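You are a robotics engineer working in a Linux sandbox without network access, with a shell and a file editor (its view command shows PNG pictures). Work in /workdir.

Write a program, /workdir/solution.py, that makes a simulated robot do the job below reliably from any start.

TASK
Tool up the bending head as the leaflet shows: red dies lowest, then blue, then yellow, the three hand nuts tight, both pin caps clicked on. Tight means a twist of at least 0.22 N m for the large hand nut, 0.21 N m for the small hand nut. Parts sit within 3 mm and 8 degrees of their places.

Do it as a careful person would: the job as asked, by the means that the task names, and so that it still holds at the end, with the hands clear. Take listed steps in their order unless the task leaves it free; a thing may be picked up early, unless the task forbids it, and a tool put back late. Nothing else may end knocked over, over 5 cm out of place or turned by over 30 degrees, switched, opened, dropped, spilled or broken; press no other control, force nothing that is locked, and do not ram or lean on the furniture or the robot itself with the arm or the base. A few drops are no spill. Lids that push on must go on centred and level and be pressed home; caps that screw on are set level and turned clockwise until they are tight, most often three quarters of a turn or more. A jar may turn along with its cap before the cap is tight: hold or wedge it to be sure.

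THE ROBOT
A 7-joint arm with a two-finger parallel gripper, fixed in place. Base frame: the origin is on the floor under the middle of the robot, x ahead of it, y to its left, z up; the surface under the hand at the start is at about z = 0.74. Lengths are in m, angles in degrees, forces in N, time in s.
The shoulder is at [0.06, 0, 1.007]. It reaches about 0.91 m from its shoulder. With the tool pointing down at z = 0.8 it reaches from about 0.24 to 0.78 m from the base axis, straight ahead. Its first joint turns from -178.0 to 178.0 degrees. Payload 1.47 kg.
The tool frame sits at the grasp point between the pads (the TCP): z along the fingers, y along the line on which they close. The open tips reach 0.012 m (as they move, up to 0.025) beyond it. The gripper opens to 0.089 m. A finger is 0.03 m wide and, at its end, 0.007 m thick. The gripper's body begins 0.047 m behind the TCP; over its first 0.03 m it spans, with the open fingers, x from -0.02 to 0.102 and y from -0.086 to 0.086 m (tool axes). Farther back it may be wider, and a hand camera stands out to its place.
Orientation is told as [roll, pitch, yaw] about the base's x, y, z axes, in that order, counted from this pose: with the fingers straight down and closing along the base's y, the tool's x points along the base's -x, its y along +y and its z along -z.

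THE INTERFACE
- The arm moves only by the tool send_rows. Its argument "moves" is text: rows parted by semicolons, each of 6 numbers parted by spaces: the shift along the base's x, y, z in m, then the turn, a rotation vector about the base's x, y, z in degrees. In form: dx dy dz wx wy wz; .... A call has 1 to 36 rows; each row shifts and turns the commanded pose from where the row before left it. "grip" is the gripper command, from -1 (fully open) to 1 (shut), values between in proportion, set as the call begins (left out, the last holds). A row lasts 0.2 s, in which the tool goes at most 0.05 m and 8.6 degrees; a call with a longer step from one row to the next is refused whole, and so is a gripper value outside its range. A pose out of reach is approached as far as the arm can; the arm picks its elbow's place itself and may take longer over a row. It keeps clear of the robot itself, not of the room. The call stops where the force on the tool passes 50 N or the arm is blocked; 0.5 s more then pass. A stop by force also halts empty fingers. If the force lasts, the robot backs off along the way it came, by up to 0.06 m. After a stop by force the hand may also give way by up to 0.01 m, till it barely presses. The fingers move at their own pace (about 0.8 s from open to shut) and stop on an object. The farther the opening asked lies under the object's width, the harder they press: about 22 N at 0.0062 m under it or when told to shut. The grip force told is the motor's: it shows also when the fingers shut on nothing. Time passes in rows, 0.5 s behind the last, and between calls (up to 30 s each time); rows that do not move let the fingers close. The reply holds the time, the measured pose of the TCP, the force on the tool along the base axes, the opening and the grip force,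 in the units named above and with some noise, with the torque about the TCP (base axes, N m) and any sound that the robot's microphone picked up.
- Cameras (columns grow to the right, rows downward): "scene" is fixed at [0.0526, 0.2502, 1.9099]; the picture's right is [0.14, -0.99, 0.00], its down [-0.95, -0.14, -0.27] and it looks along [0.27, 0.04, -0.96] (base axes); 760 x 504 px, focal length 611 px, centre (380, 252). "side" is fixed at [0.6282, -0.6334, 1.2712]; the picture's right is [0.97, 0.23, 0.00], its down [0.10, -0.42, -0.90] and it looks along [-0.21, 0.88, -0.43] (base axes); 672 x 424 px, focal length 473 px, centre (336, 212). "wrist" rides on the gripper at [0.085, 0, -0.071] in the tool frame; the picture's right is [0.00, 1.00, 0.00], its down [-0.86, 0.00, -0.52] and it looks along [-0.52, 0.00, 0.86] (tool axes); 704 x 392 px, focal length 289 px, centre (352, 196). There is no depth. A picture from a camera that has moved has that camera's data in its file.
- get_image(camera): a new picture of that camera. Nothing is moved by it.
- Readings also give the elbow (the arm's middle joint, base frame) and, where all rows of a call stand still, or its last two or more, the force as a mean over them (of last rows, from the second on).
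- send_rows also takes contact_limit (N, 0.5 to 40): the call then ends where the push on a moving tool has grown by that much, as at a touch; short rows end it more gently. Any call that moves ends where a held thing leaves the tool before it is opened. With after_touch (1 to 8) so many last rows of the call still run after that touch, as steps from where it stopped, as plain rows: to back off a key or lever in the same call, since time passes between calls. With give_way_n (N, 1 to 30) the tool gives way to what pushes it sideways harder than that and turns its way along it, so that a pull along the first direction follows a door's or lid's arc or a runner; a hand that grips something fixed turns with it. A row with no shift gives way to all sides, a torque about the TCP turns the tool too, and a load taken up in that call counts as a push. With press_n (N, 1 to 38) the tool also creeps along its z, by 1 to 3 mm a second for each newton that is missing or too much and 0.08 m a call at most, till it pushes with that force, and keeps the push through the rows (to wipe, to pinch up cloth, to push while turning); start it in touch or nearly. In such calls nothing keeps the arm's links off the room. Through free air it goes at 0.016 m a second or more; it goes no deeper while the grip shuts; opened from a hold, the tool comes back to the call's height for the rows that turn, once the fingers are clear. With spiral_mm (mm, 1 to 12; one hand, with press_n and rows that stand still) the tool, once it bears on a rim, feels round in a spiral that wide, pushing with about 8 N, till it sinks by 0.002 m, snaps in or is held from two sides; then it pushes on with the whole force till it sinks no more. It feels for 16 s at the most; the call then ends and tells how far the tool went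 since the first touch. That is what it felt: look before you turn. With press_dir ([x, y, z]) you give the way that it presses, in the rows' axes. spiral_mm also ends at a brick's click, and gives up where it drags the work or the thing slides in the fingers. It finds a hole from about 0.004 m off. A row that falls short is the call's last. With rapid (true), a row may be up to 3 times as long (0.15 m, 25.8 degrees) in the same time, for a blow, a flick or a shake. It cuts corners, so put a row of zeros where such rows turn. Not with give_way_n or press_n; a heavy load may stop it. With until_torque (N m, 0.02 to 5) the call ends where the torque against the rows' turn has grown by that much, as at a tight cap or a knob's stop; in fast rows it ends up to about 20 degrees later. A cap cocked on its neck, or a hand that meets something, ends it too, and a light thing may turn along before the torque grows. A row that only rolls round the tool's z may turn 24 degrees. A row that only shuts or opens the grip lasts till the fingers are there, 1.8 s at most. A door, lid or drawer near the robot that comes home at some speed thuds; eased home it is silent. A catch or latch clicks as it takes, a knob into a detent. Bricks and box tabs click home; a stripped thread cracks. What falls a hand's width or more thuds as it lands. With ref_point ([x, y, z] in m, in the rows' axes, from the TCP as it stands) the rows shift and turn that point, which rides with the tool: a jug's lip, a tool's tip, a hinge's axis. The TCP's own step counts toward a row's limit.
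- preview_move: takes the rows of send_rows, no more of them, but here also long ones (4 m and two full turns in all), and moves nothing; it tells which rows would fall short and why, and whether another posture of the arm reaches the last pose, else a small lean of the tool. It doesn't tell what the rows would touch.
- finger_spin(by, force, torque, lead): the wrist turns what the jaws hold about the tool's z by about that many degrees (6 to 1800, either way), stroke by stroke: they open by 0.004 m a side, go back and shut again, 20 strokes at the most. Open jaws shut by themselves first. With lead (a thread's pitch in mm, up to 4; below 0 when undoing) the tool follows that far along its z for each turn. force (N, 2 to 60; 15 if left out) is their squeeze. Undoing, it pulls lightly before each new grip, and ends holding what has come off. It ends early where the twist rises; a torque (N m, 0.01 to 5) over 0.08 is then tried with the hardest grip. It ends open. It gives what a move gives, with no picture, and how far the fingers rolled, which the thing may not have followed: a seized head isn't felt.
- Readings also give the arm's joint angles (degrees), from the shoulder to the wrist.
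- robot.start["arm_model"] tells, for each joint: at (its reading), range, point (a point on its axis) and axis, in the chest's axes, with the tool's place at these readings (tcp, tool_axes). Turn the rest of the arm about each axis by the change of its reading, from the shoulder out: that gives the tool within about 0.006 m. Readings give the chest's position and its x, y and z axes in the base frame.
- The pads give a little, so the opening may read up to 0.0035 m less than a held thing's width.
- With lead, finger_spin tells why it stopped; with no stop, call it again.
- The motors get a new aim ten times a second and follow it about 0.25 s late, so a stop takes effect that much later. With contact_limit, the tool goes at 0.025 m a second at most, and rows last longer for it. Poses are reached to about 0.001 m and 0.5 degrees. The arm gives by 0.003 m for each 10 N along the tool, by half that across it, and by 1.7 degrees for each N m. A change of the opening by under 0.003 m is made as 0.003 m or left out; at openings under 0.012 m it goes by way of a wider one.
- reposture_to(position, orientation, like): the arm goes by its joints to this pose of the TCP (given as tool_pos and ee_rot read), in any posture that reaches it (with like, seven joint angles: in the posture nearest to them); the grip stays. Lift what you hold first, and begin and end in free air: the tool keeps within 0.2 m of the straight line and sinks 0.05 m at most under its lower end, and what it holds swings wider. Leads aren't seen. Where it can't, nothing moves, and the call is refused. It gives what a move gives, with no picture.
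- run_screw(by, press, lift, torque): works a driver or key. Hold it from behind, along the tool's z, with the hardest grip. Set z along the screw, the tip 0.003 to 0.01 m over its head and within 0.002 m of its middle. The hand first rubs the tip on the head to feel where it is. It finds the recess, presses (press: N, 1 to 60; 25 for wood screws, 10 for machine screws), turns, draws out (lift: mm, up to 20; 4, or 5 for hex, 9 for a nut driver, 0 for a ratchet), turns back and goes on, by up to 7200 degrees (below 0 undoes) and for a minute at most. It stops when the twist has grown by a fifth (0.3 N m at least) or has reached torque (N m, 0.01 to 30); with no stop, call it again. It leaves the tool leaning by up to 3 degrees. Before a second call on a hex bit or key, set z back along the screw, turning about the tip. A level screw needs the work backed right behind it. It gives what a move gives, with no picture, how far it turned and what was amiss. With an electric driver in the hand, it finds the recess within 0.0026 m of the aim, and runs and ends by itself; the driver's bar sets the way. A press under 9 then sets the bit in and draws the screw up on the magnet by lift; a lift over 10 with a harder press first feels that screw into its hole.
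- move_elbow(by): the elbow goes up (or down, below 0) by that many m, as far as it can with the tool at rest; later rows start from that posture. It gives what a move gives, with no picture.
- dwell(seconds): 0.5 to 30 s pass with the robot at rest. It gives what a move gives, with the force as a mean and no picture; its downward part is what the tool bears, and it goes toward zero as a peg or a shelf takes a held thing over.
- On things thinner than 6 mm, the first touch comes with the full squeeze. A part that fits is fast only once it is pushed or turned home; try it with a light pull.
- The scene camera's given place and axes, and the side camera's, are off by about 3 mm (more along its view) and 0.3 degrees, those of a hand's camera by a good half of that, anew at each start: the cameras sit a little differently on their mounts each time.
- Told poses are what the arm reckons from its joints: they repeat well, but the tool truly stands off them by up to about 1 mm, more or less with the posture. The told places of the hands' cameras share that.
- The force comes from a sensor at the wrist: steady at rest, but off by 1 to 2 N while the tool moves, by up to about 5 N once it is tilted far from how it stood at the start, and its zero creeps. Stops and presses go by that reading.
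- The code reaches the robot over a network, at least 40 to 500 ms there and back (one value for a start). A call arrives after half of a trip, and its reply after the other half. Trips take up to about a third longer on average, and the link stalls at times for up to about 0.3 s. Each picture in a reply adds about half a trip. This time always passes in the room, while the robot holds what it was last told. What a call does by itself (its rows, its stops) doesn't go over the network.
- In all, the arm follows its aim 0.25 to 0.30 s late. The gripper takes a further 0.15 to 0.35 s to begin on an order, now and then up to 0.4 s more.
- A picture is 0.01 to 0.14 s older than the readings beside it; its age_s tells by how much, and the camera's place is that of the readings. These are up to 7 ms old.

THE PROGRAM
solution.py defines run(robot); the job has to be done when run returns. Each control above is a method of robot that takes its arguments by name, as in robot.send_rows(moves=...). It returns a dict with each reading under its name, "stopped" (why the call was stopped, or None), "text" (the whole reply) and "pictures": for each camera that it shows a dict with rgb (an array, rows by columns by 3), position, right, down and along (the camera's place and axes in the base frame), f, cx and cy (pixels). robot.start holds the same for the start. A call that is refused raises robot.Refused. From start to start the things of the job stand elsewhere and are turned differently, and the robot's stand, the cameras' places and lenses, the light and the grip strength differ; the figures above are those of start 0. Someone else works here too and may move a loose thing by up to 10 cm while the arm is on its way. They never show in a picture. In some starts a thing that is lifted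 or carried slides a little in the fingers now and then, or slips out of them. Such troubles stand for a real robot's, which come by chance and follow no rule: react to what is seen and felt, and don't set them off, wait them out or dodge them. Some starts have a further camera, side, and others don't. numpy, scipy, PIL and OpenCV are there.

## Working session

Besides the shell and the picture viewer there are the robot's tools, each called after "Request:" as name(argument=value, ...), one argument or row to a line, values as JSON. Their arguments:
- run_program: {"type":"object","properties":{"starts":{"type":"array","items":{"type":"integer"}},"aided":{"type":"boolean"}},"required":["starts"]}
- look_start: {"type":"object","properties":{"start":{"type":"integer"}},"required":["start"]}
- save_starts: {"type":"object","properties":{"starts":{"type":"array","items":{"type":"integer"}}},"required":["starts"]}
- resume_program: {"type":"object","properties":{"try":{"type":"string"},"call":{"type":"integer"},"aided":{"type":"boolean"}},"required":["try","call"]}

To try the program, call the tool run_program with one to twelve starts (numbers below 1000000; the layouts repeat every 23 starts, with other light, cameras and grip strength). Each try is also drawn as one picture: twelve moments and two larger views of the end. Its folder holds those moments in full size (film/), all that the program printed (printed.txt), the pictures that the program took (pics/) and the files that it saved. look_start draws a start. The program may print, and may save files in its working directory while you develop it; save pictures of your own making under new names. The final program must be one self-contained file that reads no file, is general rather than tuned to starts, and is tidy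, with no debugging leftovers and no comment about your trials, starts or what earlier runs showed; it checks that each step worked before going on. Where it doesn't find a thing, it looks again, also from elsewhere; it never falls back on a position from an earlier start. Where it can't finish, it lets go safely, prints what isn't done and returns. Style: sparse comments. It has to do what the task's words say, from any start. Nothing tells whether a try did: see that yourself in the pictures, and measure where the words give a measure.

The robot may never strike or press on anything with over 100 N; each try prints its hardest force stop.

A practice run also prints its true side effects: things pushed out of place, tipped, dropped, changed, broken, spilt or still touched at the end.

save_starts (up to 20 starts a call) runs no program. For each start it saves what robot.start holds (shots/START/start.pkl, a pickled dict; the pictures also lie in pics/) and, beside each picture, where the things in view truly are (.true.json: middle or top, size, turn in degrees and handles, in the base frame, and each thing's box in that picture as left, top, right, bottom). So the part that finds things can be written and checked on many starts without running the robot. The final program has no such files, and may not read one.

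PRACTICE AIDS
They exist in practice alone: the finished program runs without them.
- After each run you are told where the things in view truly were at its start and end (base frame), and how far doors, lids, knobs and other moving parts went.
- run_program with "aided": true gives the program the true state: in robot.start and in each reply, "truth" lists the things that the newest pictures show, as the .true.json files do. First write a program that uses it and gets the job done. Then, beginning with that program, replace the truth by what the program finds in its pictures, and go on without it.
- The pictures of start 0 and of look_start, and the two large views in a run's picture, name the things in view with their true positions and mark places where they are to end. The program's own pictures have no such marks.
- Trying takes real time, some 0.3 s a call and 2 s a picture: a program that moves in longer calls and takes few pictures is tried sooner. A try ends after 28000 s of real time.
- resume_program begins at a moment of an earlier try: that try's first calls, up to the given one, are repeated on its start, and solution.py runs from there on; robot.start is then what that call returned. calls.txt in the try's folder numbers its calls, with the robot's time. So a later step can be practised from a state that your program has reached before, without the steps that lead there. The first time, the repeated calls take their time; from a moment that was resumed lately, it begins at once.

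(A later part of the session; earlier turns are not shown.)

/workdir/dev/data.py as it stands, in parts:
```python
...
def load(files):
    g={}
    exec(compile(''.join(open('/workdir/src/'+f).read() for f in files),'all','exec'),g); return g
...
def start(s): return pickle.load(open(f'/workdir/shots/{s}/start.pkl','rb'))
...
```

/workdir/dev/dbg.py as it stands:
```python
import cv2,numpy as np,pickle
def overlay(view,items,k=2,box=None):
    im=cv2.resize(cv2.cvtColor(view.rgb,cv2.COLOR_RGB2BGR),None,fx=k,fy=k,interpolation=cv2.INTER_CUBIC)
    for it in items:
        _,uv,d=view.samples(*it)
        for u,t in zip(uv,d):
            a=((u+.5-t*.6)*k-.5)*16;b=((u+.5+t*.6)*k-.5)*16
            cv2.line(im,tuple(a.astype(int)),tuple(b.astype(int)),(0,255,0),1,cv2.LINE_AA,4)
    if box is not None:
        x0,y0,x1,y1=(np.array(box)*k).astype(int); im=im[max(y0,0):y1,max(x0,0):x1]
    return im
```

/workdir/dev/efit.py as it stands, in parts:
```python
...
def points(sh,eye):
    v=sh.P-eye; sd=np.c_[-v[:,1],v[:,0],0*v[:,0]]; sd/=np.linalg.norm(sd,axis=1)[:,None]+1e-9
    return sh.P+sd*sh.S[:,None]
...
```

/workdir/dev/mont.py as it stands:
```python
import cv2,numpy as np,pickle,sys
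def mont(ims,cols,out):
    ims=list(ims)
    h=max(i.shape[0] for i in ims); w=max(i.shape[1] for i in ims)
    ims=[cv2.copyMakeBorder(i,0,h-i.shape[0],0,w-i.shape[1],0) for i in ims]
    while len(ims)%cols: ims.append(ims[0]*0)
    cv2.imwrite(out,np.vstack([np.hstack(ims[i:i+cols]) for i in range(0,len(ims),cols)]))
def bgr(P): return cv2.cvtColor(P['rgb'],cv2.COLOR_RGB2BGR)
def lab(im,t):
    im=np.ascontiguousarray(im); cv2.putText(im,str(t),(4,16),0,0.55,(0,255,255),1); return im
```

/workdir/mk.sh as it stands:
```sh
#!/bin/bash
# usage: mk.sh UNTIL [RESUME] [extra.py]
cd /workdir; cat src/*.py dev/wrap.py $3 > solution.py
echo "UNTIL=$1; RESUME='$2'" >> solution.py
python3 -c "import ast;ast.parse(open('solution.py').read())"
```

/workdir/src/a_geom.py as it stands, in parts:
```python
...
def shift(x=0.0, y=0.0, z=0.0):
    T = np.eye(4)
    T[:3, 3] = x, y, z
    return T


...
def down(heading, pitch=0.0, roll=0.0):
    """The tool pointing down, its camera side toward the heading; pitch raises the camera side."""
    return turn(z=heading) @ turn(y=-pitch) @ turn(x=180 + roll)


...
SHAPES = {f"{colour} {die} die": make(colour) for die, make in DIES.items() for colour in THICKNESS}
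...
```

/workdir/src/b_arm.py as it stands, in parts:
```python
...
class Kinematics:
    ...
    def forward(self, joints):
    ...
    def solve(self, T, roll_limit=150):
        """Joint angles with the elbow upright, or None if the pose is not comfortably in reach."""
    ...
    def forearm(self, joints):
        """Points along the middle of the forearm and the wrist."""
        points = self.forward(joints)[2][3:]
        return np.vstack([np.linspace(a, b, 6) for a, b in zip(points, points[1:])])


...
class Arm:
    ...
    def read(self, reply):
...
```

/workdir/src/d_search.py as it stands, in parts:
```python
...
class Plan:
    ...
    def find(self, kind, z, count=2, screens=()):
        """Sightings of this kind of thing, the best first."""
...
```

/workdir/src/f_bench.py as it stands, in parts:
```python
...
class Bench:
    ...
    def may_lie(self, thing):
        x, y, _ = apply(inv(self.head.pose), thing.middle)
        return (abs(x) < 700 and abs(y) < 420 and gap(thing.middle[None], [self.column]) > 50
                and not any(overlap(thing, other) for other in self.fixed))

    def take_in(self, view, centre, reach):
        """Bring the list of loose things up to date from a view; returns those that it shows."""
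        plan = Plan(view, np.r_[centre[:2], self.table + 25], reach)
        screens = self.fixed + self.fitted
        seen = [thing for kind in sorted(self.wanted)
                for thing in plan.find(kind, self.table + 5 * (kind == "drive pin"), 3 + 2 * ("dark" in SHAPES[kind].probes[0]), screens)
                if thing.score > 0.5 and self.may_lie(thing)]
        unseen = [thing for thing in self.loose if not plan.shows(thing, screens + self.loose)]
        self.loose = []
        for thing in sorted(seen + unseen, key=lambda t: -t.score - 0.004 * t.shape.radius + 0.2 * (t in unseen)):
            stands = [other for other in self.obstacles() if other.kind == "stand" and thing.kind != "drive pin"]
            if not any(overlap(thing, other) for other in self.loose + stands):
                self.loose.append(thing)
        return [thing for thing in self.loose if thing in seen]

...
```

```bash
cd /workdir; cat src/g_job.py dev/wrap.py dev/plan.py dev/data.py
```

```text
# ---------------------------------------------------------------- the job

RELEASE = 6.0
STANDOFF = 70.0


class Job(Bench):
    def __init__(self, robot):
        super().__init__(robot)
        self.steps = leaflet_steps()
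        self.width = 0.0

    def fitting(self, step, hold, width):
        """For a part held so: its goal and how far above that the hand must let go, or None if it can't be done."""
        folds, options = min(SHAPES[step.kind].folds, 12), []
        for k in range(folds):
            goal = self.head.pose @ step.seat @ turn(z=360 * k / folds)
            end = goal @ inv(hold)
            options.append((abs(wrap(to_polar(end)[3])), goal, end))
        for _, goal, end in sorted(options, key=lambda option: option[0]):
            if self.posture(end) is None or self.posture(shift(z=step.top + 15 - step.seat[2, 3]) @ end) is None:
                continue
            for short in range(0, 38 if step.seat[2, 3] < 100 and "die" in step.kind else 1, 2):
                if self.clearance(shift(z=short) @ end, width + RELEASE, [self.head, *self.fitted]) > 1:
                    return goal, short
        return None

    def choose_grip(self, thing, step):
        """The best grip that has room, with the opening to come in with."""
        things, best = self.obstacles(but=thing), (np.inf, None, None)
        for grip in grips(thing.kind):
            if grip.cost >= best[0]:
                break
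            T = thing.pose @ grip.pose
            joints = self.posture(T)
            if joints is None or self.posture(self.lifted(T, thing)) is None:
                continue
            cost = grip.cost + 0.03 * abs(joints[6]) + 0.02 * np.linalg.norm(between(self.arm.aim, T)[3:])
            if cost >= best[0]:
                continue
            room, spare = max((min(3, *(self.clearance(T @ shift(z=-back), grip.width + spare, things)
                                        for back in (0, 20, 45))), spare) for spare in (12, 7))
            if room < 1.5:
                continue
            cost += 4 * (3 - room) + 12 - spare
            if grip.direct:
                fitting = step and self.fitting(step, inv(grip.pose), grip.width)
                if not fitting and thing.kind == "drive pin":
                    continue
                cost += 0.3 * fitting[1] if fitting else 50
                grip = grip._replace(direct=bool(fitting))
            if cost < best[0]:
                best = cost, grip, grip.width + spare
        return best[1:]

    @staticmethod
    def lifted(T, thing):
        return shift(z=45 if thing.kind == "drive pin" else 15) @ T

    def pick(self, thing, step):
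        """Look at the thing from close by and lift it; returns the grip taken."""
        arm, seen_from = self.arm, None
        for _ in range(4):
            grip, opening = self.choose_grip(thing, step)
            if grip:
                T = thing.pose @ grip.pose
                standoff = T @ shift(z=-STANDOFF)
                if seen_from is not None and np.linalg.norm(between(seen_from, standoff)) < 25:
                    break
                if self.solve(standoff) is None:
                    standoff = self.within_reach(to_polar(standoff))
                arm.grip(opening)
                self.travel(standoff)
                view, seen_from = self.view(), T @ shift(z=-STANDOFF)
            elif seen_from is None:
                view, seen_from = self.look_over(thing.middle, 200), arm.aim
            else:
                return None
            self.loose.remove(thing)
            seen = [other for other in self.take_in(view, thing.middle, 200) if other.kind == thing.kind] if view else []
            if not seen:
                raise Setback(f"the {thing.kind} is not where it was")
            thing = min(seen, key=lambda other: np.linalg.norm(other.middle - thing.middle) - 200 * other.score)
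        else:
            raise Setback(f"the {thing.kind} keeps changing its place")
        if abs(arm.opening - opening) > 3:
            arm.grip(opening)
        if not (arm.line(T @ shift(z=-38)) and arm.feel(T, 6)):
            arm.line(standoff)
            raise Setback(f"the hand touched something on its way to the {thing.kind}")
        arm.grip(0)
        if abs(arm.opening - grip.width) > (2.5 if grip.direct else 9):
            arm.grip(opening)
            arm.line(standoff)
            raise Setback(f"the {thing.kind} was not gripped")
        self.loose.remove(thing)
        self.ground = np.vstack([self.ground, thing.middle[:2]])
        hold = inv(arm.pose) @ thing.pose
        hold[1, 3] = inv(grip.pose)[1, 3]
        self.held, self.width = Thing(thing.kind, hold), arm.opening
        if thing.kind == "drive pin":
            self.fixed.append(Thing("stand", shift(z=-5) @ thing.pose))
        arm.line(self.lifted(arm.aim, thing), 8)
        self.check_hold()
        return grip

    def check_hold(self):
        if self.arm.opening < self.width - 8:
            raise Setback(f"the {self.held.kind} slipped out of the hand")

    def free_places(self, near):
        """Places among those where things have lain, so surely on the bench, the nearest and roomiest first."""
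        known = np.vstack([self.ground, *(thing.middle[:2] for thing in self.loose)])
        outline = cv2.convexHull(known.astype(np.float32))
        places, things = [], self.obstacles()
        for x, y in itertools.product(range(-480, 481, 20), range(-280, 241, 20)):
            place = apply(self.head.pose, (x, y, 0))
            radius = np.linalg.norm(place[:2] - SHOULDER[:2])
            if 330 < radius < 670 and cv2.pointPolygonTest(outline, tuple(place[:2]), True) > 25:
                room = min(gap(place[None] + (0, 0, 5), things), 65)
                places.append((np.linalg.norm(place - near) - 12 * room, place))
        return [place for _, place in sorted(places, key=lambda item: item[0])]

    def set_down(self, step):
        """Put the held part down at a free place from which it can be taken up properly."""
        arm, held = self.arm, self.held
        now = arm.aim @ held.pose
        things = self.obstacles()
        for place, swing in itertools.product(self.free_places(now[:3, 3])[:60], (0, 30, -30, 60, -60, 90, -90, 135, -135)):
            thing = Thing(held.kind, shift(*place) @ turn(z=yaw_of(now) + swing) @ shift(*-held.shape.middle[:2]))
            T = thing.pose @ inv(held.pose)
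            if (gap(apply(thing.pose, held.shape.hull), things) < 16 or self.solve(T, 125) is None
                    or self.posture(shift(z=60) @ T) is None
                    or min(gap(apply(T @ shift(z=-back), hand_points(round(self.width + 12))), things) for back in (0, 40)) < 10):
                continue
            grip = step and self.choose_grip(thing, step)[0]
            if not step or grip and grip.direct:
                break
        else:
            raise Failure(f"there is no room to put down the {held.kind}")
        self.travel(shift(z=60) @ T)
        self.check_hold()
        arm.line(shift(z=14) @ T)
        arm.feel(shift(z=-1) @ T, 4, 2.5)
        self.let_go(10)
        arm.line(arm.aim @ shift(z=-45), 15)
        self.loose.append(thing)

    def let_go(self, spare=RELEASE):
        self.arm.grip(self.width + spare)
        self.held = None

    def take(self, step):
        """Take the step's part, first moving it or a neighbour if it can't be taken properly where it lies."""
        for _ in range(4):
            thing = self.locate(step.kind)
            grip = self.pick(thing, step)
            if grip and grip.direct:
                return
            if grip:
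                self.set_down(step)
                continue
            others = [other for other in self.loose if other.kind not in (step.kind, "drive pin")]
            other = min(others, key=lambda t: np.linalg.norm(t.middle - thing.middle) - t.shape.radius, default=None)
            if not (other and np.linalg.norm(other.middle - thing.middle) < 120 and self.pick(other, None)):
                break
            self.set_down(None)
        raise Setback(f"the {step.kind} cannot be gripped")

    def measure_hold(self):
        """See how the part lies in the fingers."""
        held, tool = self.held, self.arm.pose
        view, expected = self.view(), tool @ held.pose
        spin = 2 * (held.shape.folds < 360)
        T, share, _ = align(held.shape, expected, [view], (2, 2, 2, 3, 3, spin), (10, 6, 3, 2, 1.5, 1.5))
        if np.linalg.norm(between(expected, T)[3:5]) < 1.3:
            level = nudge(T, np.r_[0, 0, 0, between(T, expected)[3:5], 0])
            T, share, _ = align(held.shape, level, [view], (1, 1, 1, 0, 0, spin), (2, 1.5, 1.5))
        held.pose, held.score = inv(tool) @ T, share
        return between(expected, T)

    def lower(self, step, end, short):
        """Feed the part down its guide, feeling round for the way in where it catches; True once it is down."""
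        arm, seat = self.arm, step.seat[2, 3]
        rim, low = step.rim - seat, short if short else -1.0
        for radius in (0.9, 1.4, 2.0, 1.2, None):
            heights = [(arm.aim - end)[2, 3]]
            while heights[-1] > low:
                slow = rim - 4 < heights[-1] < rim + 5 or heights[-1] < 4
                heights.append(max(low, heights[-1] - (1.5 if slow else 4.5)))
            done = arm.follow([shift(z=z) @ end for z in heights[1:]], contact_limit=5)
            self.check_hold()
            left = (arm.pose - end)[2, 3]
            if done or left < short + 1.5:
                return True
            if radius is None:
                return False
            pressed = shift(z=left - 1.2) @ end
            turns = [(radius * min(1, (k + 4) / 12), np.radians(40 * k)) for k in range(19)]
            arm.follow([pressed, *(shift(r * np.cos(a), r * np.sin(a)) @ pressed for r, a in turns), pressed])

    def bring(self, step):
        """Hold the part just over its guide; returns the tool's pose at the seat and how far short to stop."""
        for _ in range(2):
            fitting = self.fitting(step, self.held.pose, self.width)
            if not fitting:
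                break
            goal, short = fitting
            self.travel(shift(z=step.top + 15 - step.seat[2, 3]) @ goal @ inv(self.held.pose))
            self.check_hold()
            change = self.measure_hold()
            if self.held.score < 0.5:
                break
            if np.linalg.norm(change) < 3:
                end = goal @ inv(self.held.pose)
                self.arm.line(shift(z=step.top + 4 - step.seat[2, 3]) @ end)
                return end, short
        raise Setback(f"the {step.kind} has shifted in the hand")

    def withdraw(self):
        hand = apply(self.arm.aim, hand_points(round(self.arm.opening)))
        self.arm.line(shift(z=max(5, self.table + 170 - hand[:, 2].min())) @ self.arm.aim, 15)

    def inspect(self, step):
        """Where the part sits on the head, seen from above; None if it doesn't show near its seat."""
        goal = self.head.pose @ step.seat
        shape, T = SHAPES[step.kind], down(heading_of(self.arm.aim))
        top = apply(goal, shape.middle)
        self.travel(shift(*top[:2], self.table + 205) @ T @ shift(-50))
        view, best = self.view(), Thing(step.kind, goal, 0.0)
        for yaw in np.arange(0, 360 / shape.folds, 12) if 2 < shape.folds < 360 else (0, -6, 6) if "bend" in step.kind else (0,):
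            T, share, _ = align(shape, goal @ turn(z=yaw), [view], (1, 1, 2, 0, 0, 4 * (shape.folds < 360)),
                                (6, 4, 2, 1.5, 1.5), [self.head, *self.fitted])
            if share > best.score:
                best = Thing(step.kind, T, share)
        return best

    def square_up(self, step):
        """Pinch a bend die's tab so that its hole lies over the one in the plate."""
        arm = self.arm
        tab = self.head.pose @ step.seat @ shift(-10, 45, THICKNESS[step.kind.split()[0]])
        for depth in (13, 10, 7, 5):
            T = tab @ shift(z=tip_depth(36) - depth) @ down(90)
            if self.clearance(T, 47, [self.head]) > 0:
                break
        arm.grip(47)
        self.travel(shift(z=self.table + 190 - T[2, 3]) @ T)
        arm.line(shift(z=25) @ T, 15)
        arm.feel(T, 5, 3)
        arm.grip(0)
        arm.grip(43)
        self.withdraw()

    def fit(self, step):
        self.take(step)
        for _ in range(3):
            end, short = self.bring(step)
            if self.lower(step, end, short):
                break
            self.arm.line(shift(z=step.top + 15 - step.seat[2, 3]) @ end, 8)
        else:
            raise Setback(f"the {step.kind} does not go on")
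        self.let_go()
        self.withdraw()
        thing = self.inspect(step)
        for _ in range(3):
            if "bend" not in step.kind or abs(between(self.head.pose, thing.pose)[5]) < 0.8:
                break
            self.square_up(step)
            thing = self.inspect(step)
        self.fitted.append(thing)

    def recover(self, step):
        if self.held and self.arm.opening < self.width - 8:
            self.held = None
        if self.held:
            self.set_down(step)

    def prepare(self):
        self.arm.grip(FULL_OPENING)
        self.find_head()
        self.calibrate()
        self.survey()

    def do(self, step):
        for _ in range(6):
            try:
                self.fit(step)
                self.wanted = {later.kind for later in self.steps[len(self.fitted):]}
                return
            except Setback as setback:
                print(f"Trying again: {setback}.")
                self.recover(step)
        raise Failure(f"the {step.kind} could not be fitted")


import sys,pickle,time,traceback; sys.path.insert(0,'/workdir/dev')
from dbg import overlay
np.set_printoptions(precision=2,suppress=True,linewidth=200)
class Proxy:
    def __init__(s,r): s.r=r; s.n=0; s.start=r.start; s.Refused=r.Refused; s.log=open('log.txt','w',buffering=1); s.job=None; s.pics=[]
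    def __getattr__(s,name):
        f=getattr(s.r,name)
        def call(**k):
            s.n+=1; r=f(**k)
            if 'tool_pos' in r:
                p=np.array(r['tool_pos'])*1000; j=s.job
                if j is not None and j.head is not None: p=apply(inv(j.head.pose),p)
                extra=[l for l in r['text'].split('\n') if l and not l.startswith(('time','tool_pos','ee_rot','ft_force','torque','gripper_width','grasp_force','joint','elbow','chest'))]
                print(s.n,'%.1f'%r['time'],sys._getframe(2).f_code.co_name,name,k.get('moves','').count(';')+1,{a:b for a,b in k.items() if a not in('moves','like','position','orientation')},p.round(1),'F',r['ft_force'],'M',r['torque'],'w',round(r['gripper_width']*1000,1),r['grasp_force'],'q',np.round(r['joint angles']).astype(int),extra or '',file=s.log)
            elif 'pictures' in r:
                print(s.n,name,k,file=s.log)
            return r
        return call
def say(*a): print('   #',*a,file=PX.log)
class Dev(Job):
    def view(s,camera='wrist'):
        v=super().view(camera); s.last=v
        PX.pics.append((PX.n,camera,cv2.imencode('.png',v.rgb)[1],v.pose,v.f,v.centre,s.arm.opening,s.arm.pose,s.held and (s.held.kind,s.held.pose))); return v
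    def snap(s,things,tag,screens=()):
        v=s.last; im=overlay(v,[(t.shape,t.pose,[o for o in screens if o is not t]) for t in things],1.3)
        for t in things: cv2.putText(im,'%s %.2f'%(''.join(w[0] for w in t.kind.split()),t.score),tuple(np.clip(v.project(t.middle)*1.3+(12,0),-999,9999).astype(int).tolist()),0,.45,(0,255,255),1)
        cv2.imwrite('%04d_%s.jpg'%(PX.n,tag.replace(' ','_')),im)
    def take_in(s,view,centre,reach):
        t=time.time(); r=super().take_in(view,centre,reach); s.snap(r,'look'); say('look %.1fs'%(time.time()-t),[(''.join(w[0] for w in t.kind.split()),round(float(t.score),2)) for t in r],'known',len(s.loose)); return r
    def calibrate(s):
        h=s.head.pose; super().calibrate(); say('head',s.head.pose[:3,3],yaw_of(s.head.pose),between(h,s.head.pose),'lens',between(np.eye(4),s.lens),[(t.kind,t.score) for t in s.fixed]); s.last.pose=s.last.pose@s.lens; s.snap(s.fixed,'calib')
    def choose_grip(s,thing,step):
        t=time.time(); g,o=super().choose_grip(thing,step)
        if sys._getframe(1).f_code.co_name=='pick': say('grip',thing.kind,apply(inv(s.head.pose),thing.middle).round(),g and (to_polar(thing.pose@g.pose).round(),g.cost,g.direct,o),'%.1fs'%(time.time()-t))
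        return g,o
    def measure_hold(s):
        c=super().measure_hold(); R=s.arm.pose[:3,:3].T; say('hold',s.held.kind,'change(tool)',R@c[:3],R@c[3:],'%.2f'%s.held.score); s.snap([Thing(s.held.kind,s.arm.pose@s.held.pose,s.held.score)],'hold '+s.held.kind); return c
    def lower(s,step,end,short):
        n=PX.n; r=super().lower(step,end,short); say('lower',step.kind,'end',apply(inv(s.head.pose),end[:3,3]),'short',short,r,'calls',PX.n-n); return r
    def inspect(s,step):
        t=super().inspect(step); say('seat',step.kind,between(step.seat,inv(s.head.pose)@t.pose),'%.2f'%t.score); s.snap([t],'seat '+step.kind,[s.head,*s.fitted]); return t
    def dump(s,tag):
        d={k:v for k,v in s.__dict__.items() if k not in('robot','arm','solve','last','steps')}
        enc=lambda v:('T',v.kind,v.pose,v.score) if isinstance(v,Thing) else [enc(x) for x in v] if isinstance(v,list) else v
        a={k:v for k,v in s.arm.__dict__.items() if k not in('robot','kinematics','reply')}
        pickle.dump(({k:enc(v) for k,v in d.items()},a,{k:v for k,v in PX.start0.items() if k!='pictures'},PX.n),open('state_%s.pkl'%tag,'wb')); say('STATE',tag,'call',PX.n)
def revive(robot,path):
    d,a,st,n=pickle.load(open(path,'rb')); PX.start=PX.start0=st; PX.n=n; j=Dev(PX); j.arm.__dict__.update(a)
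    dec=lambda v:Thing(*v[1:]) if isinstance(v,tuple) and v[0]=='T' else [dec(x) for x in v] if isinstance(v,list) else v
    j.__dict__.update({k:dec(v) for k,v in d.items()}); j.head=j.fixed[0]; return j
def run(robot):
    global PX
    PX=Proxy(robot); PX.start0=robot.start; t0=time.time()
    try:
        if RESUME: PX.job=j=revive(robot,RESUME)
        else: PX.job=j=Dev(PX); j.prepare()
        while len(j.fitted)<min(UNTIL,len(j.steps)):
            j.dump(len(j.fitted)); j.do(j.steps[len(j.fitted)])
        j.dump(len(j.fitted))
        if 'extra' in globals(): extra(j)
        print('fitted',len(j.fitted))
    except Exception: print(traceback.format_exc()[-900:])
    finally: pickle.dump(PX.pics,open('pics.pkl','wb')); print('calls',PX.n,'real %.0f s'%(time.time()-t0))
import sys,os; sys.path.insert(0,'/workdir/dev')
from data import *
g=load(sorted(os.listdir('/workdir/src'))); globals().update(g)
D=pickle.load(open('/workdir/tmp/det.pkl','rb'))
for s in map(int,sys.argv[1:]):
    st=start(s); j=Job(type('R',(),dict(start=st))); d=[Thing(*x) for x in D[s] if x[0]!='stand']
    if not d or d[0].kind!='head': print(s,'no head'); continue
    j.head=d[0]; j.fixed=d[:2]; TP=truth_poses(truth(s),g)
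    j.loose=[Thing(k,T) for k,T in TP.items()]
    for t in sorted(d,key=lambda t:-t.score):
        if t.kind in('pin cap','large hand nut') and t.score>.8 and j.may_lie(t) and not any(overlap(t,o) or np.linalg.norm(t.middle-o.middle)<25 for o in j.obstacles()): j.loose.append(t)
    j.ground=np.array([t.middle[:2] for t in j.loose]); line=''; t0=time.time()
    for step in j.steps:
        c=[t for t in j.loose if t.kind==step.kind]; nm=''.join(w[0] for w in step.kind.split())
        if c:
            t=c[0]; grip,o=j.choose_grip(t,step)
            if not grip:
                line+=' %s:NONE'%nm
                print(nm,apply(inv(j.head.pose),t.middle))
                n=0
                for gr in grips(t.kind):
                    T=t.pose@gr.pose
                    if j.solve(T) is not None and n<8:
                        n+=1; print('   ',gr.cost,to_polar(T).round(),j.posture(T) is not None,j.posture(j.lifted(T,t)) is not None,[(o.kind,round(j.clearance(T,gr.width+7,[o]),1)) for o in j.obstacles(t) if gap(apply(T,hand_points(round(gr.width+7))),[o])<2],j.clearance(T,gr.width+7,[]),gr.direct and j.fitting(step,inv(gr.pose),gr.width) is not None)
            elif not grip.direct or grip.cost or o-grip.width<10:
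                p=to_polar(t.pose@grip.pose); line+=' %s:%s r%.0f c%.0f lean%.0f sp%.0f'%(nm,'D' if grip.direct else 'F',p[1],grip.cost,np.hypot(*p[4:]),o-grip.width)
            if s==0 and grip and grip.direct: line+=' %s short %d'%(nm,j.fitting(step,inv(grip.pose),grip.width)[1])
            j.loose.remove(t)
            if t.kind=='drive pin': j.fixed.append(Thing('stand',t.pose))
        j.fitted.append(Thing(step.kind,j.head.pose@step.seat))
    print(s,line,'%.1fs'%(time.time()-t0))
import sys,json,pickle,numpy as np,cv2,glob,time
sys.path.insert(0,'/workdir/dev')
from mont import *
np.set_printoptions(precision=2,suppress=True,linewidth=200)
def load(files):
    g={}
    exec(compile(''.join(open('/workdir/src/'+f).read() for f in files),'all','exec'),g); return g
SIZES=dict(large='red',medium='blue',small='yellow')
OFF=dict(bend=(0,-7.5),clamp=(-7,0),wiper=(14.5,5),pressure=(0,-5))
def truth_poses(things,g):
    out={}
    for t in things:
        w=t['name'].split(); T=g['flat'](t['centre'][0]*1000,t['centre'][1]*1000,t['foot_top_z'][0]*1000,t['yaw'])
        if w[-1]=='die': out[SIZES[w[0]]+' '+w[1]+' die']=T@g['shift'](*OFF[w[1]])
        else: out[t['name']]=T
    return out
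def start(s): return pickle.load(open(f'/workdir/shots/{s}/start.pkl','rb'))
def truth(s,cam='scene'): return json.load(open(f'/workdir/shots/{s}/pics/000_{cam}.true.json'))['things']
```

View /workdir/start0/pics/000_side.png

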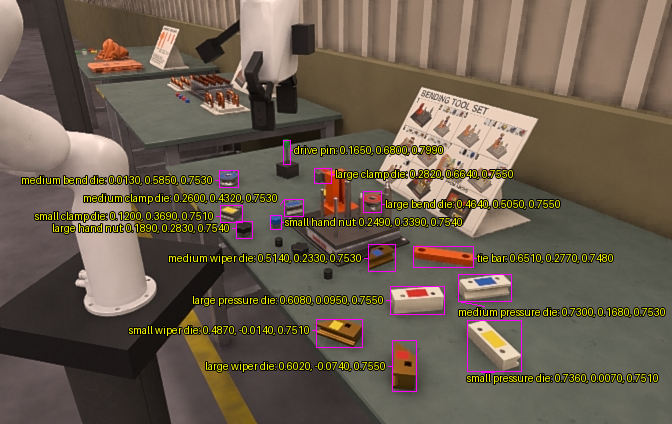

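```bash
cd /workdir; python3 - <<'E'
import re
p='src/b_arm.py'; s=open(p).read()
s=s.replace('''        points = self.forward(joints)[2][3:]
        return np.vstack([np.linspace(a, b, 6) for a, b in zip(points, points[1:])])''','''        points = self.forward(joints)[2][3:]
        return np.vstack([np.linspace(a, b, 6) for a, b in zip(points, points[1:])])''')
open(p,'w').write(s)
E
python3 - <<'E'
import sys,os; sys.path.insert(0,'/workdir/dev')
from data import *
g=load(sorted(os.listdir('/workdir/src'))); globals().update(g)
st=start(0); K=Kinematics(st)
T=shift(450,0,800)@down(0); q=K.solve(T); print(q); print(K.forward(q)[2]); print(K.limits)
E
ls runs; ls runs/007_start0 | head -30
```

```text
[  0.02   3.     0.   145.22   0.    31.79   0.02]
[[  59.9    -0.1  1007.2 ]
 [  59.9    -0.1  1007.2 ]
 [  75.2    -0.07 1299.82]
 [ 127.68   -0.01 1297.02]
 [ 373.95    0.04 1046.77]
 [ 373.95    0.04 1046.77]
 [ 449.98    0.04  949.75]]
[[-175.  175.]
 [-116.  118.]
 [-175.  175.]
 [  -3.  181.]
 [-175.  175.]
 [ -95.  178.]
 [-175.  175.]]
003_start0
004_start0
005_start0
006_start0
007_start0
000_bend red_pre.jpg
001_bend_red_table.jpg
002_bend_red_hover.jpg
003_bend_red_low.jpg
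004_bend_red_seated.jpg
005_tab.jpg
006_bend blue_pre.jpg
007_bend_blue_table.jpg
008_bend_blue_hover.jpg
009_bend_blue_low.jpg
010_bend_blue_seated.jpg
011_tab.jpg
012_bend yellow_pre.jpg
013_bend_yellow_table.jpg
014_bend_yellow_hover.jpg
015_bend_yellow_low.jpg
016_bend_yellow_seated.jpg
017_tab.jpg
018_pin_pre.jpg
019_pin_table.jpg
020_pin_hover.jpg
021_pin_low.jpg
022_pin_seated.jpg
023_clamp red_pre.jpg
024_clamp_red_table.jpg
025_clamp_red_hover.jpg
026_clamp_red_low.jpg
027_clamp_red_seated.jpg
028_clamp blue_pre.jpg
029_clamp_blue_table.jpg
```

```bash
cd /workdir; python3 - <<'E'
p='src/b_arm.py'; s=open(p).read()
s=s.replace('''        points = self.forward(joints)[2][3:]
        return np.vstack([np.linspace(a, b, 6) for a, b in zip(points, points[1:])])''','''        elbow, _, wrist, flange = self.forward(joints)[2][3:]
        return np.vstack([np.linspace(elbow, wrist, 8), (wrist + flange) / 2])''')
open(p,'w').write(s)
E
./mk.sh 13
```

```text
(no output)
```

Request:
run_program(
  starts=[0],
)

```text
start 0: the program ran to its end; ended at 43 s after 22 calls; force stops 0; side effects: none; picture: runs/008_start0/film.png
truly, at the start (base frame, m): large bend die middle [0.464, 0.505, 0.755], turned -35.0 degrees; medium bend die middle [0.013, 0.585, 0.753], turned 1.0 degrees; small bend die middle [0.346, 0.527, 0.751], turned -122.0 degrees; large clamp die middle [0.282, 0.664, 0.755], turned 48.0 degrees; medium clamp die middle [0.26, 0.432, 0.753], turned -52.0 degrees; small clamp die middle [0.12, 0.369, 0.751], turned -108.0 degrees; large wiper die middle [0.602, -0.074, 0.755], turned -85.0 degrees; medium wiper die middle [0.514, 0.233, 0.753], turned 47.0 degrees; small wiper die middle [0.487, -0.014, 0.751],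 turned -15.0 degrees; large pressure die middle [0.608, 0.095, 0.755], turned 20.0 degrees; medium pressure die middle [0.73, 0.168, 0.753], turned -155.0 degrees; small pressure die middle [0.736, 0.007, 0.751], turned -55.0 degrees; drive pin middle [0.165, 0.68, 0.799], turned 61.0 degrees; tie bar middle [0.651, 0.277, 0.748], turned -4.0 degrees; small hand nut middle [0.249, 0.339, 0.754], turned -64.0 degrees; large hand nut middle [0.189, 0.283, 0.754], turned -129.0 degrees
truly, at the end (base frame, m): large bend die middle [0.464, 0.505, 0.755], turned -35.0 degrees; medium bend die middle [0.013, 0.585, 0.753], turned 1.0 degrees; small bend die middle [0.346, 0.527, 0.751], turned -122.0 degrees; large clamp die middle [0.282, 0.664, 0.755], turned 48.0 degrees; medium clamp die middle [0.26, 0.432, 0.753], turned -52.0 degrees; small clamp die middle [0.12, 0.369, 0.751], turned -108.0 degrees; large wiper die middle [0.602, -0.074, 0.755], turned -85.0 degrees; medium wiper die middle [0.514, 0.233, 0.753], turned 47.0 degrees; small wiper die middle [0.487, -0.014, 0.751], turned -15.0 degrees; large pressure die middle [0.608, 0.095, 0.755], turned 20.0 degrees; medium pressure die middle [0.73, 0.168, 0.753], turned -155.0 degrees; small pressure die middle [0.736, 0.007, 0.751], turned -55.0 degrees; drive pin middle [0.165, 0.68, 0.799], turned 61.0 degrees; tie bar middle [0.651, 0.277, 0.748], turned -4.0 degrees; small hand nut middle [0.249, 0.339, 0.754], turned -64.0 degrees; large hand nut middle [0.189, 0.283, 0.754], turned -129.0 degrees

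  File "solution.py", line 1295, in prepare
    self.survey()
    ~~~~~~~~~~~^^
  File "solution.py", line 998, in survey
    self.take_in(view, target, 340)
    ~~~~~~~~~~~~^^^^^^^^^^^^^^^^^^^
  File "solution.py", line 1337, in take_in
    t=time.time(); r=super().take_in(view,centre,reach); s.snap(r,'look'); say('look %.1fs'%(time.time()-t),[(''.join(w[0] for w in t.kind.split()),round(float(t.score),2)) for t in r],'known',len(s.loose)); return r
                     ~~~~~~~~~~~~~~~^^^^^^^^^^^^^^^^^^^
  File "solution.py", line 981, in take_in
    for thing in plan.find(kind, self.table + 5 * (kind == "drive pin"), 3 + 2 * ("dark" in SHAPES[kind].probes[0]), screens)
                                                                                  ^^^^^^^^^^^^^^^^^^^^^^^^^^^^^^^^
ValueError: The truth value of an array with more than one element is ambiguous. Use a.any() or a.all()

calls 22 real 27 s
```

```bash
cd /workdir; python3 - <<'E'
p='src/f_bench.py'; s=open(p).read()
s=s.replace('''        seen = [thing for kind in sorted(self.wanted)
                for thing in plan.find(kind, self.table + 5 * (kind == "drive pin"), 3 + 2 * ("dark" in SHAPES[kind].probes[0]), screens)
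                if thing.score > 0.5 and self.may_lie(thing)]''','''        seen = []
        for kind in sorted(self.wanted):
            floor, count = self.table + 5 * (kind == "drive pin"), 3 + 2 * (SHAPES[kind].probes[0][0] == "dark")
            seen += [thing for thing in plan.find(kind, floor, count, screens) if thing.score > 0.5 and self.may_lie(thing)]''')
open(p,'w').write(s)
E
./mk.sh 13; cut -c1-230 runs/008_start0/log.txt
```

```text
1 0.8 grip send_rows 1 {'grip': -1.0} [ 391.7    0.3 1109.7] F [0.0, 0.1, -0.1] M [-0.02, -0.01, 0.0] w 88.7 0.0 q [  81  -54  -45  116  -36  105 -140] ['mean force: [-0.02, 0.01, 0.0]']
2 4.4 find_head reposture_to 1 {} [ 530.4   -0.1 1130.2] F [-1.0, -0.1, -0.6] M [0.02, -0.17, 0.02] w 88.7 0.0 q [  1 -20  -1 120   0  56   0] 
3 get_image {'camera': 'scene'}
4 get_image {'camera': 'wrist'}
5 11.7 follow send_rows 19 {} [ -1.6  -7.8 295.2] F [-0.2, -0.2, -0.5] M [0.05, -0.04, 0.02] w 88.7 0.0 q [ 24 -17  18 134  10  31  -7] ['mean force: [-0.23, 0.13, -0.36]']
6 get_image {'camera': 'wrist'}
7 14.5 follow send_rows 8 {} [  5.  -47.  202.9] F [-0.4, -0.2, -0.9] M [0.07, -0.09, 0.0] w 88.7 0.1 q [ 27 -16  17 148  14  19 -12] ['mean force: [-0.24, -0.06, -0.7]']
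8 get_image {'camera': 'wrist'}
9 19.0 follow send_rows 18 {} [-22.5  23.6 207.2] F [0.2, 0.0, 0.0] M [0.0, 0.02, -0.01] w 88.7 0.0 q [ 30  21  24  94 -17  77 -36] ['mean force: [0.1, -0.2, 0.03]']
10 get_image {'camera': 'wrist'}
11 22.0 follow send_rows 11 {} [ -6.1  -0.8 211.9] F [0.0, -0.3, 0.2] M [0.05, -0.01, -0.01] w 88.7 0.0 q [ 17   9  29 110  -5  62 -92] ['mean force: [-0.11, -0.19, 0.04]']
12 get_image {'camera': 'wrist'}
13 25.7 follow send_rows 14 {} [ 40.2 -20.6 205.5] F [0.5, -0.1, 0.0] M [0.0, 0.07, 0.02] w 88.7 0.1 q [  7   1  23 123  30  53 -93] ['mean force: [0.66, -0.16, -0.06]']
14 get_image {'camera': 'wrist'}
15 29.3 follow send_rows 14 {} [  4.9  11.7 212.6] F [-0.2, -0.3, 0.2] M [0.03, -0.04, -0.01] w 88.7 0.0 q [ 21  11  24 107  -5  63   2] ['mean force: [0.09, -0.16, -0.02]']
16 get_image {'camera': 'wrist'}
17 32.8 follow send_rows 13 {} [-24.3 -20.1 207.6] F [-0.7, 0.5, -0.2] M [-0.06, -0.1, 0.0] w 88.7 0.0 q [ 28  -2  26 126 -26  49  80] ['mean force: [-0.46, 0.16, -0.36]']
18 get_image {'camera': 'wrist'}
19 35.6 follow send_rows 10 {} [ 16.6  -0.8 213.2] F [0.1, 0.2, 0.0] M [-0.03, 0.01, 0.0] w 88.7 0.0 q [ 23   8  20 110  -3  62  95] ['mean force: [-0.05, 0.05, 0.17]']
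20 get_image {'camera': 'wrist'}
   # head [423.71 353.71 739.92] -45.19302385896117 [-5.69  6.74 -0.08  0.    0.   -0.05] lens [-0.84 -0.08 -1.81  0.05  0.01  0.05] [('head', np.float64(0.9186046511627907)), ('leaflet', np.float64(0.8344171715432102))]
21 43.1 follow send_rows 32 {} [-347.3   47.   235.4] F [0.2, 0.0, -0.2] M [0.02, 0.02, 0.03] w 88.7 0.0 q [ 39  21  41 107 -26  28  18] ['mean force: [-0.05, 0.11, -0.12]']
22 get_image {'camera': 'wrist'}
```

Request:
run_program(
  starts=[0],
)

```text
start 0: the program ran to its end; ended at 528 s after 264 calls; force stops 0; side effects: none; picture: runs/009_start0/film.png
truly, at the start (base frame, m): large bend die middle [0.464, 0.505, 0.755], turned -35.0 degrees; medium bend die middle [0.013, 0.585, 0.753], turned 1.0 degrees; small bend die middle [0.346, 0.527, 0.751], turned -122.0 degrees; large clamp die middle [0.282, 0.664, 0.755], turned 48.0 degrees; medium clamp die middle [0.26, 0.432, 0.753], turned -52.0 degrees; small clamp die middle [0.12, 0.369, 0.751], turned -108.0 degrees; large wiper die middle [0.602, -0.074, 0.755], turned -85.0 degrees; medium wiper die middle [0.514, 0.233, 0.753], turned 47.0 degrees; small wiper die middle [0.487, -0.014, 0.751], turned -15.0 degrees; large pressure die middle [0.608, 0.095, 0.755], turned 20.0 degrees; medium pressure die middle [0.73, 0.168, 0.753], turned -155.0 degrees; small pressure die middle [0.736, 0.007, 0.751], turned -55.0 degrees; drive pin middle [0.165, 0.68, 0.799], turned 61.0 degrees; tie bar middle [0.651, 0.277, 0.748], turned -4.0 degrees; small hand nut middle [0.249, 0.339, 0.754], turned -64.0 degrees; large hand nut middle [0.189, 0.283, 0.754], turned -129.0 degrees
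truly, at the end (base frame, m): large bend die middle [0.43, 0.359, 0.795], turned -45.0 degrees; medium bend die middle [0.43, 0.359, 0.823], turned -45.0 degrees; small bend die middle [0.43, 0.359, 0.847], turned -45.0 degrees; large clamp die middle [0.399, 0.412, 0.795], turned -45.0 degrees; medium clamp die middle [0.399, 0.412, 0.823], turned -45.0 degrees; small clamp die middle [0.399, 0.412, 0.847], turned -45.0 degrees; large wiper die middle [0.45, 0.31, 0.795], turned -46.0 degrees; medium wiper die middle [0.451, 0.31, 0.823], turned -45.0 degrees; small wiper die middle [0.451, 0.31, 0.847], turned -45.0 degrees; large pressure die middle [0.403, 0.275, 0.795], turned -45.0 degrees; medium pressure die middle [0.403, 0.276, 0.823], turned -45.0 degrees; small pressure die middle [0.403, 0.276, 0.847], turned -45.0 degrees; drive pin middle [0.445, 0.38, 0.826], turned 46.0 degrees; tie bar middle [0.651, 0.277, 0.748], turned -4.0 degrees; small hand nut middle [0.249, 0.339, 0.754], turned -64.0 degrees; large hand nut middle [0.189, 0.283, 0.754], turned -129.0 degrees
fitted 13
calls 264 real 452 s
```

```bash
cd /workdir/runs/009_start0; grep '#' log.txt | cut -c1-200 | sed 's/np.float64//g' | grep -v "look " 
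```

```text
   # head [423.71 353.72 739.85] -45.20165342539605 [-5.68  6.75 -0.15  0.    0.   -0.06] lens [-0.86 -0.09 -1.73  0.06  0.02  0.07] [('head', (0.9127906976744186)), ('leaflet', (0
   # STATE 0 call 32
   # grip red bend die [-80. 136.  15.] (array([ 51., 643., 777.,   4.,  -0.,  -0.]), 0.0, True, 68) 0.1s
   # grip red bend die [-80. 135.  15.] (array([ 51., 642., 777.,   4.,  -0.,  -0.]), 0.0, True, 68) 0.0s
   # hold red bend die change(tool) [-3.87 -0.71 -0.2 ] [-0.13 -9.63  0.74] 0.99
   # hold red bend die change(tool) [-0.87  0.01 -0.18] [-0.03 -1.35  0.01] 1.00
   # lower red bend die end [ 0.55  1.8  77.5 ] short 22 True calls 1
   # seat red bend die [-0.32 -0.22  0.47  0.    0.    4.36] 0.99
   # seat red bend die [-0.27 -0.16  0.24  0.    0.    0.26] 0.99
   # STATE 1 call 58
   # grip blue bend die [-454. -128.   13.] (array([ 95., 583., 773.,  -4.,  -0.,   0.]), 0.0, True, 68) 0.0s
   # grip blue bend die [-454. -129.   13.] (array([ 95., 583., 773.,  -4.,  -0.,   0.]), 0.0, True, 68) 0.0s
   # hold blue bend die change(tool) [-0.39 -0.84 -0.64] [-0.   -0.    0.48] 0.99
   # lower blue bend die end [  0.79   5.19 102.21] short 0 True calls 1
   # seat blue bend die [-0.11 -0.02  0.25  0.    0.    0.24] 0.99
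   # STATE 2 call 73
   # grip yellow bend die [-178.   67.   11.] (array([ 62., 600., 769., -94.,   0.,   0.]), 0.0, True, 68) 0.0s
   # grip yellow bend die [-179.   67.   11.] (array([ 62., 600., 769., -94.,   0.,   0.]), 0.0, True, 68) 0.0s
   # hold yellow bend die change(tool) [-0.07 -0.85 -0.23] [ 0.04 -3.45  0.25] 1.00
   # hold yellow bend die change(tool) [-0.28  0.15  0.  ] [-0.   -0.    0.05] 0.99
   # lower yellow bend die end [  0.65   2.2  124.11] short 0 True calls 1
   # seat yellow bend die [-0.53 -0.1   0.67  0.    0.    0.01] 1.00
   # STATE 3 call 90
   # grip drive pin [-415.   46.   58.] (array([ 81., 689., 860., -21.,  -0.,   0.]), 0.0, True, 30) 0.1s
   # grip drive pin [-414.   45.   58.] (array([ 81., 688., 860., -21.,  -0.,   0.]), 0.0, True, 30) 0.1s
   # hold drive pin change(tool) [ 0.05 -0.6  -0.41] [-0.  0.  0.] 0.75
   # lower drive pin end [ -2.4   33.45 146.04] short 0 True calls 1
   # seat drive pin [-0.67  0.46  0.38  0.    0.    0.  ] 0.98
   # STATE 4 call 105
   # grip red clamp die [-321.  117.   15.] (array([ 71., 710., 779., -23.,  -0.,   0.]), 0.0, True, 54) 0.1s
   # grip red clamp die [-321.  118.   15.] (array([ 71., 711., 779., -23.,  -0.,   0.]), 0.0, True, 54) 0.0s
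   # hold red clamp die change(tool) [-0.37  0.07  1.2 ] [-0.04  1.45  0.14] 0.77
   # lower red clamp die end [-46.66  22.97  78.47] short 12 True calls 3
   # seat red clamp die [-0.72 -0.28 -1.01  0.    0.    0.5 ] 1.00
   # STATE 5 call 122
   # grip blue clamp die [-173.  -61.   13.] (array([  64.,  472.,  775., -116.,    0.,    0.]), 0.0, True, 54) 0.0s
   # grip blue clamp die [-172.  -61.   13.] (array([  64.,  472.,  775., -116.,    0.,    0.]), 0.0, True, 54) 0.0s
   # hold blue clamp die change(tool) [ 0.42 -0.04 -0.52] [-0.    0.01  0.43] 0.88
   # lower blue clamp die end [-49.28  22.97 104.83] short 0 True calls 5
   # seat blue clamp die [-0.95  0.07 -0.89  0.    0.    0.31] 1.00
   # STATE 6 call 141
   # grip yellow clamp die [-226. -205.   11.] (array([ 81., 363., 771.,  -9.,  -0.,   0.]), 0.0, True, 54) 0.0s
   # grip yellow clamp die [-225. -205.   11.] (array([ 81., 362., 771.,  -9.,  -0.,   0.]), 0.0, True, 54) 0.0s
   # hold yellow clamp die change(tool) [ 0.72 -0.2  -0.06] [0.   0.   0.51] 0.95
   # lower yellow clamp die end [-47.82  23.26 126.9 ] short 0 True calls 3
   # seat yellow clamp die [-0.1   0.47 -0.82  0.    0.    0.  ] 1.00
   # STATE 7 call 158
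   # grip red wiper die [ 429. -175.   15.] (array([ -9., 550., 779., 104.,   0.,  -0.]), 0.0, True, 44) 0.1s
   # grip red wiper die [ 430. -175.   15.] (array([ -9., 551., 779., 104.,   0.,  -0.]), 0.0, True, 44) 0.1s
   # hold red wiper die change(tool) [ 0.19 -0.98  1.81] [ 0.94 -1.11  0.1 ] 1.00
   # lower red wiper die end [ 64.21 -11.71  81.9 ] short 24 True calls 5
   # seat red wiper die [-0.23 -0.11  0.79  0.    0.   -0.53] 0.97
   # STATE 8 call 177
   # grip blue wiper die [149. -21.  13.] (array([ 28., 524., 775.,  20.,  -0.,  -0.]), 0.0, True, 44) 0.0s
   # grip blue wiper die [149. -22.  13.] (array([ 28., 523., 775.,  20.,  -0.,  -0.]), 0.0, True, 44) 0.0s
   # hold blue wiper die change(tool) [-0.31  0.35 -0.44] [-0.   -0.    0.16] 0.99
   # lower blue wiper die end [ 64.56 -11.65 104.92] short 0 True calls 1
   # seat blue wiper die [-0.38  0.24  0.95  0.    0.    0.06] 0.99
   # STATE 9 call 192
   # grip yellow wiper die [ 305. -214.   11.] (array([ -2., 441., 771., -13.,  -0.,   0.]), 0.0, True, 44) 0.0s
   # grip yellow wiper die [ 305. -215.   11.] (array([ -2., 441., 771., -13.,  -0.,   0.]), 0.0, True, 44) 0.0s
   # hold yellow wiper die change(tool) [ 0.46  0.49 -0.47] [-0.   -0.    0.16] 0.99
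   # lower yellow wiper die end [ 62.99 -11.51 126.49] short 0 True calls 1
   # seat yellow wiper die [-0.66  0.42  0.78  0.    0.    0.09] 0.94
   # STATE 10 call 207
   # grip red pressure die [313. -52.  15.] (array([ 10., 556., 780.,  10.,  -0.,  -0.]), 0.0, True, 44) 0.1s
   # grip red pressure die [313. -52.  15.] (array([ 10., 555., 780.,  10.,  -0.,  -0.]), 0.0, True, 44) 0.0s
   # hold red pressure die change(tool) [-0.29  0.05 -0.17] [-0.    0.    0.02] 0.98
   # lower red pressure die end [ 39.63 -69.95  79.88] short 18 True calls 7
   # seat red pressure die [ 0.39  0.17 -0.47  0.    0.    0.51] 0.99
   # STATE 11 call 228
   # grip blue pressure die [348.  85.  13.] (array([ 14., 690., 776.,  11.,  -0.,  -0.]), 0.0, True, 44) 0.0s
   # grip blue pressure die [347.  86.  13.] (array([ 14., 690., 776.,  11.,  -0.,  -0.]), 0.0, True, 44) 0.0s
   # hold blue pressure die change(tool) [ 1.87 -0.36 -0.43] [-0.   -0.    0.22] 1.00
   # lower blue pressure die end [ 42.19 -69.57 105.21] short 0 True calls 5
   # seat blue pressure die [ 0.11  0.13 -0.4   0.    0.    0.01] 1.00
   # STATE 12 call 247
   # grip yellow pressure die [465. -24.  11.] (array([  1., 674., 772., 124.,   0.,  -0.]), 0.0, True, 44) 0.0s
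   # grip yellow pressure die [466. -23.  11.] (array([  1., 676., 772., 124.,   0.,  -0.]), 0.0, True, 44) 0.0s
   # hold yellow pressure die change(tool) [-0.06 -0.32  0.31] [-0.  0.  0.] 1.00
   # lower yellow pressure die end [ 38.84 -69.74 127.57] short 0 True calls 3
   # seat yellow pressure die [-0.16  0.15 -0.07  0.    0.   -0.34] 0.97
   # STATE 13 call 264
```

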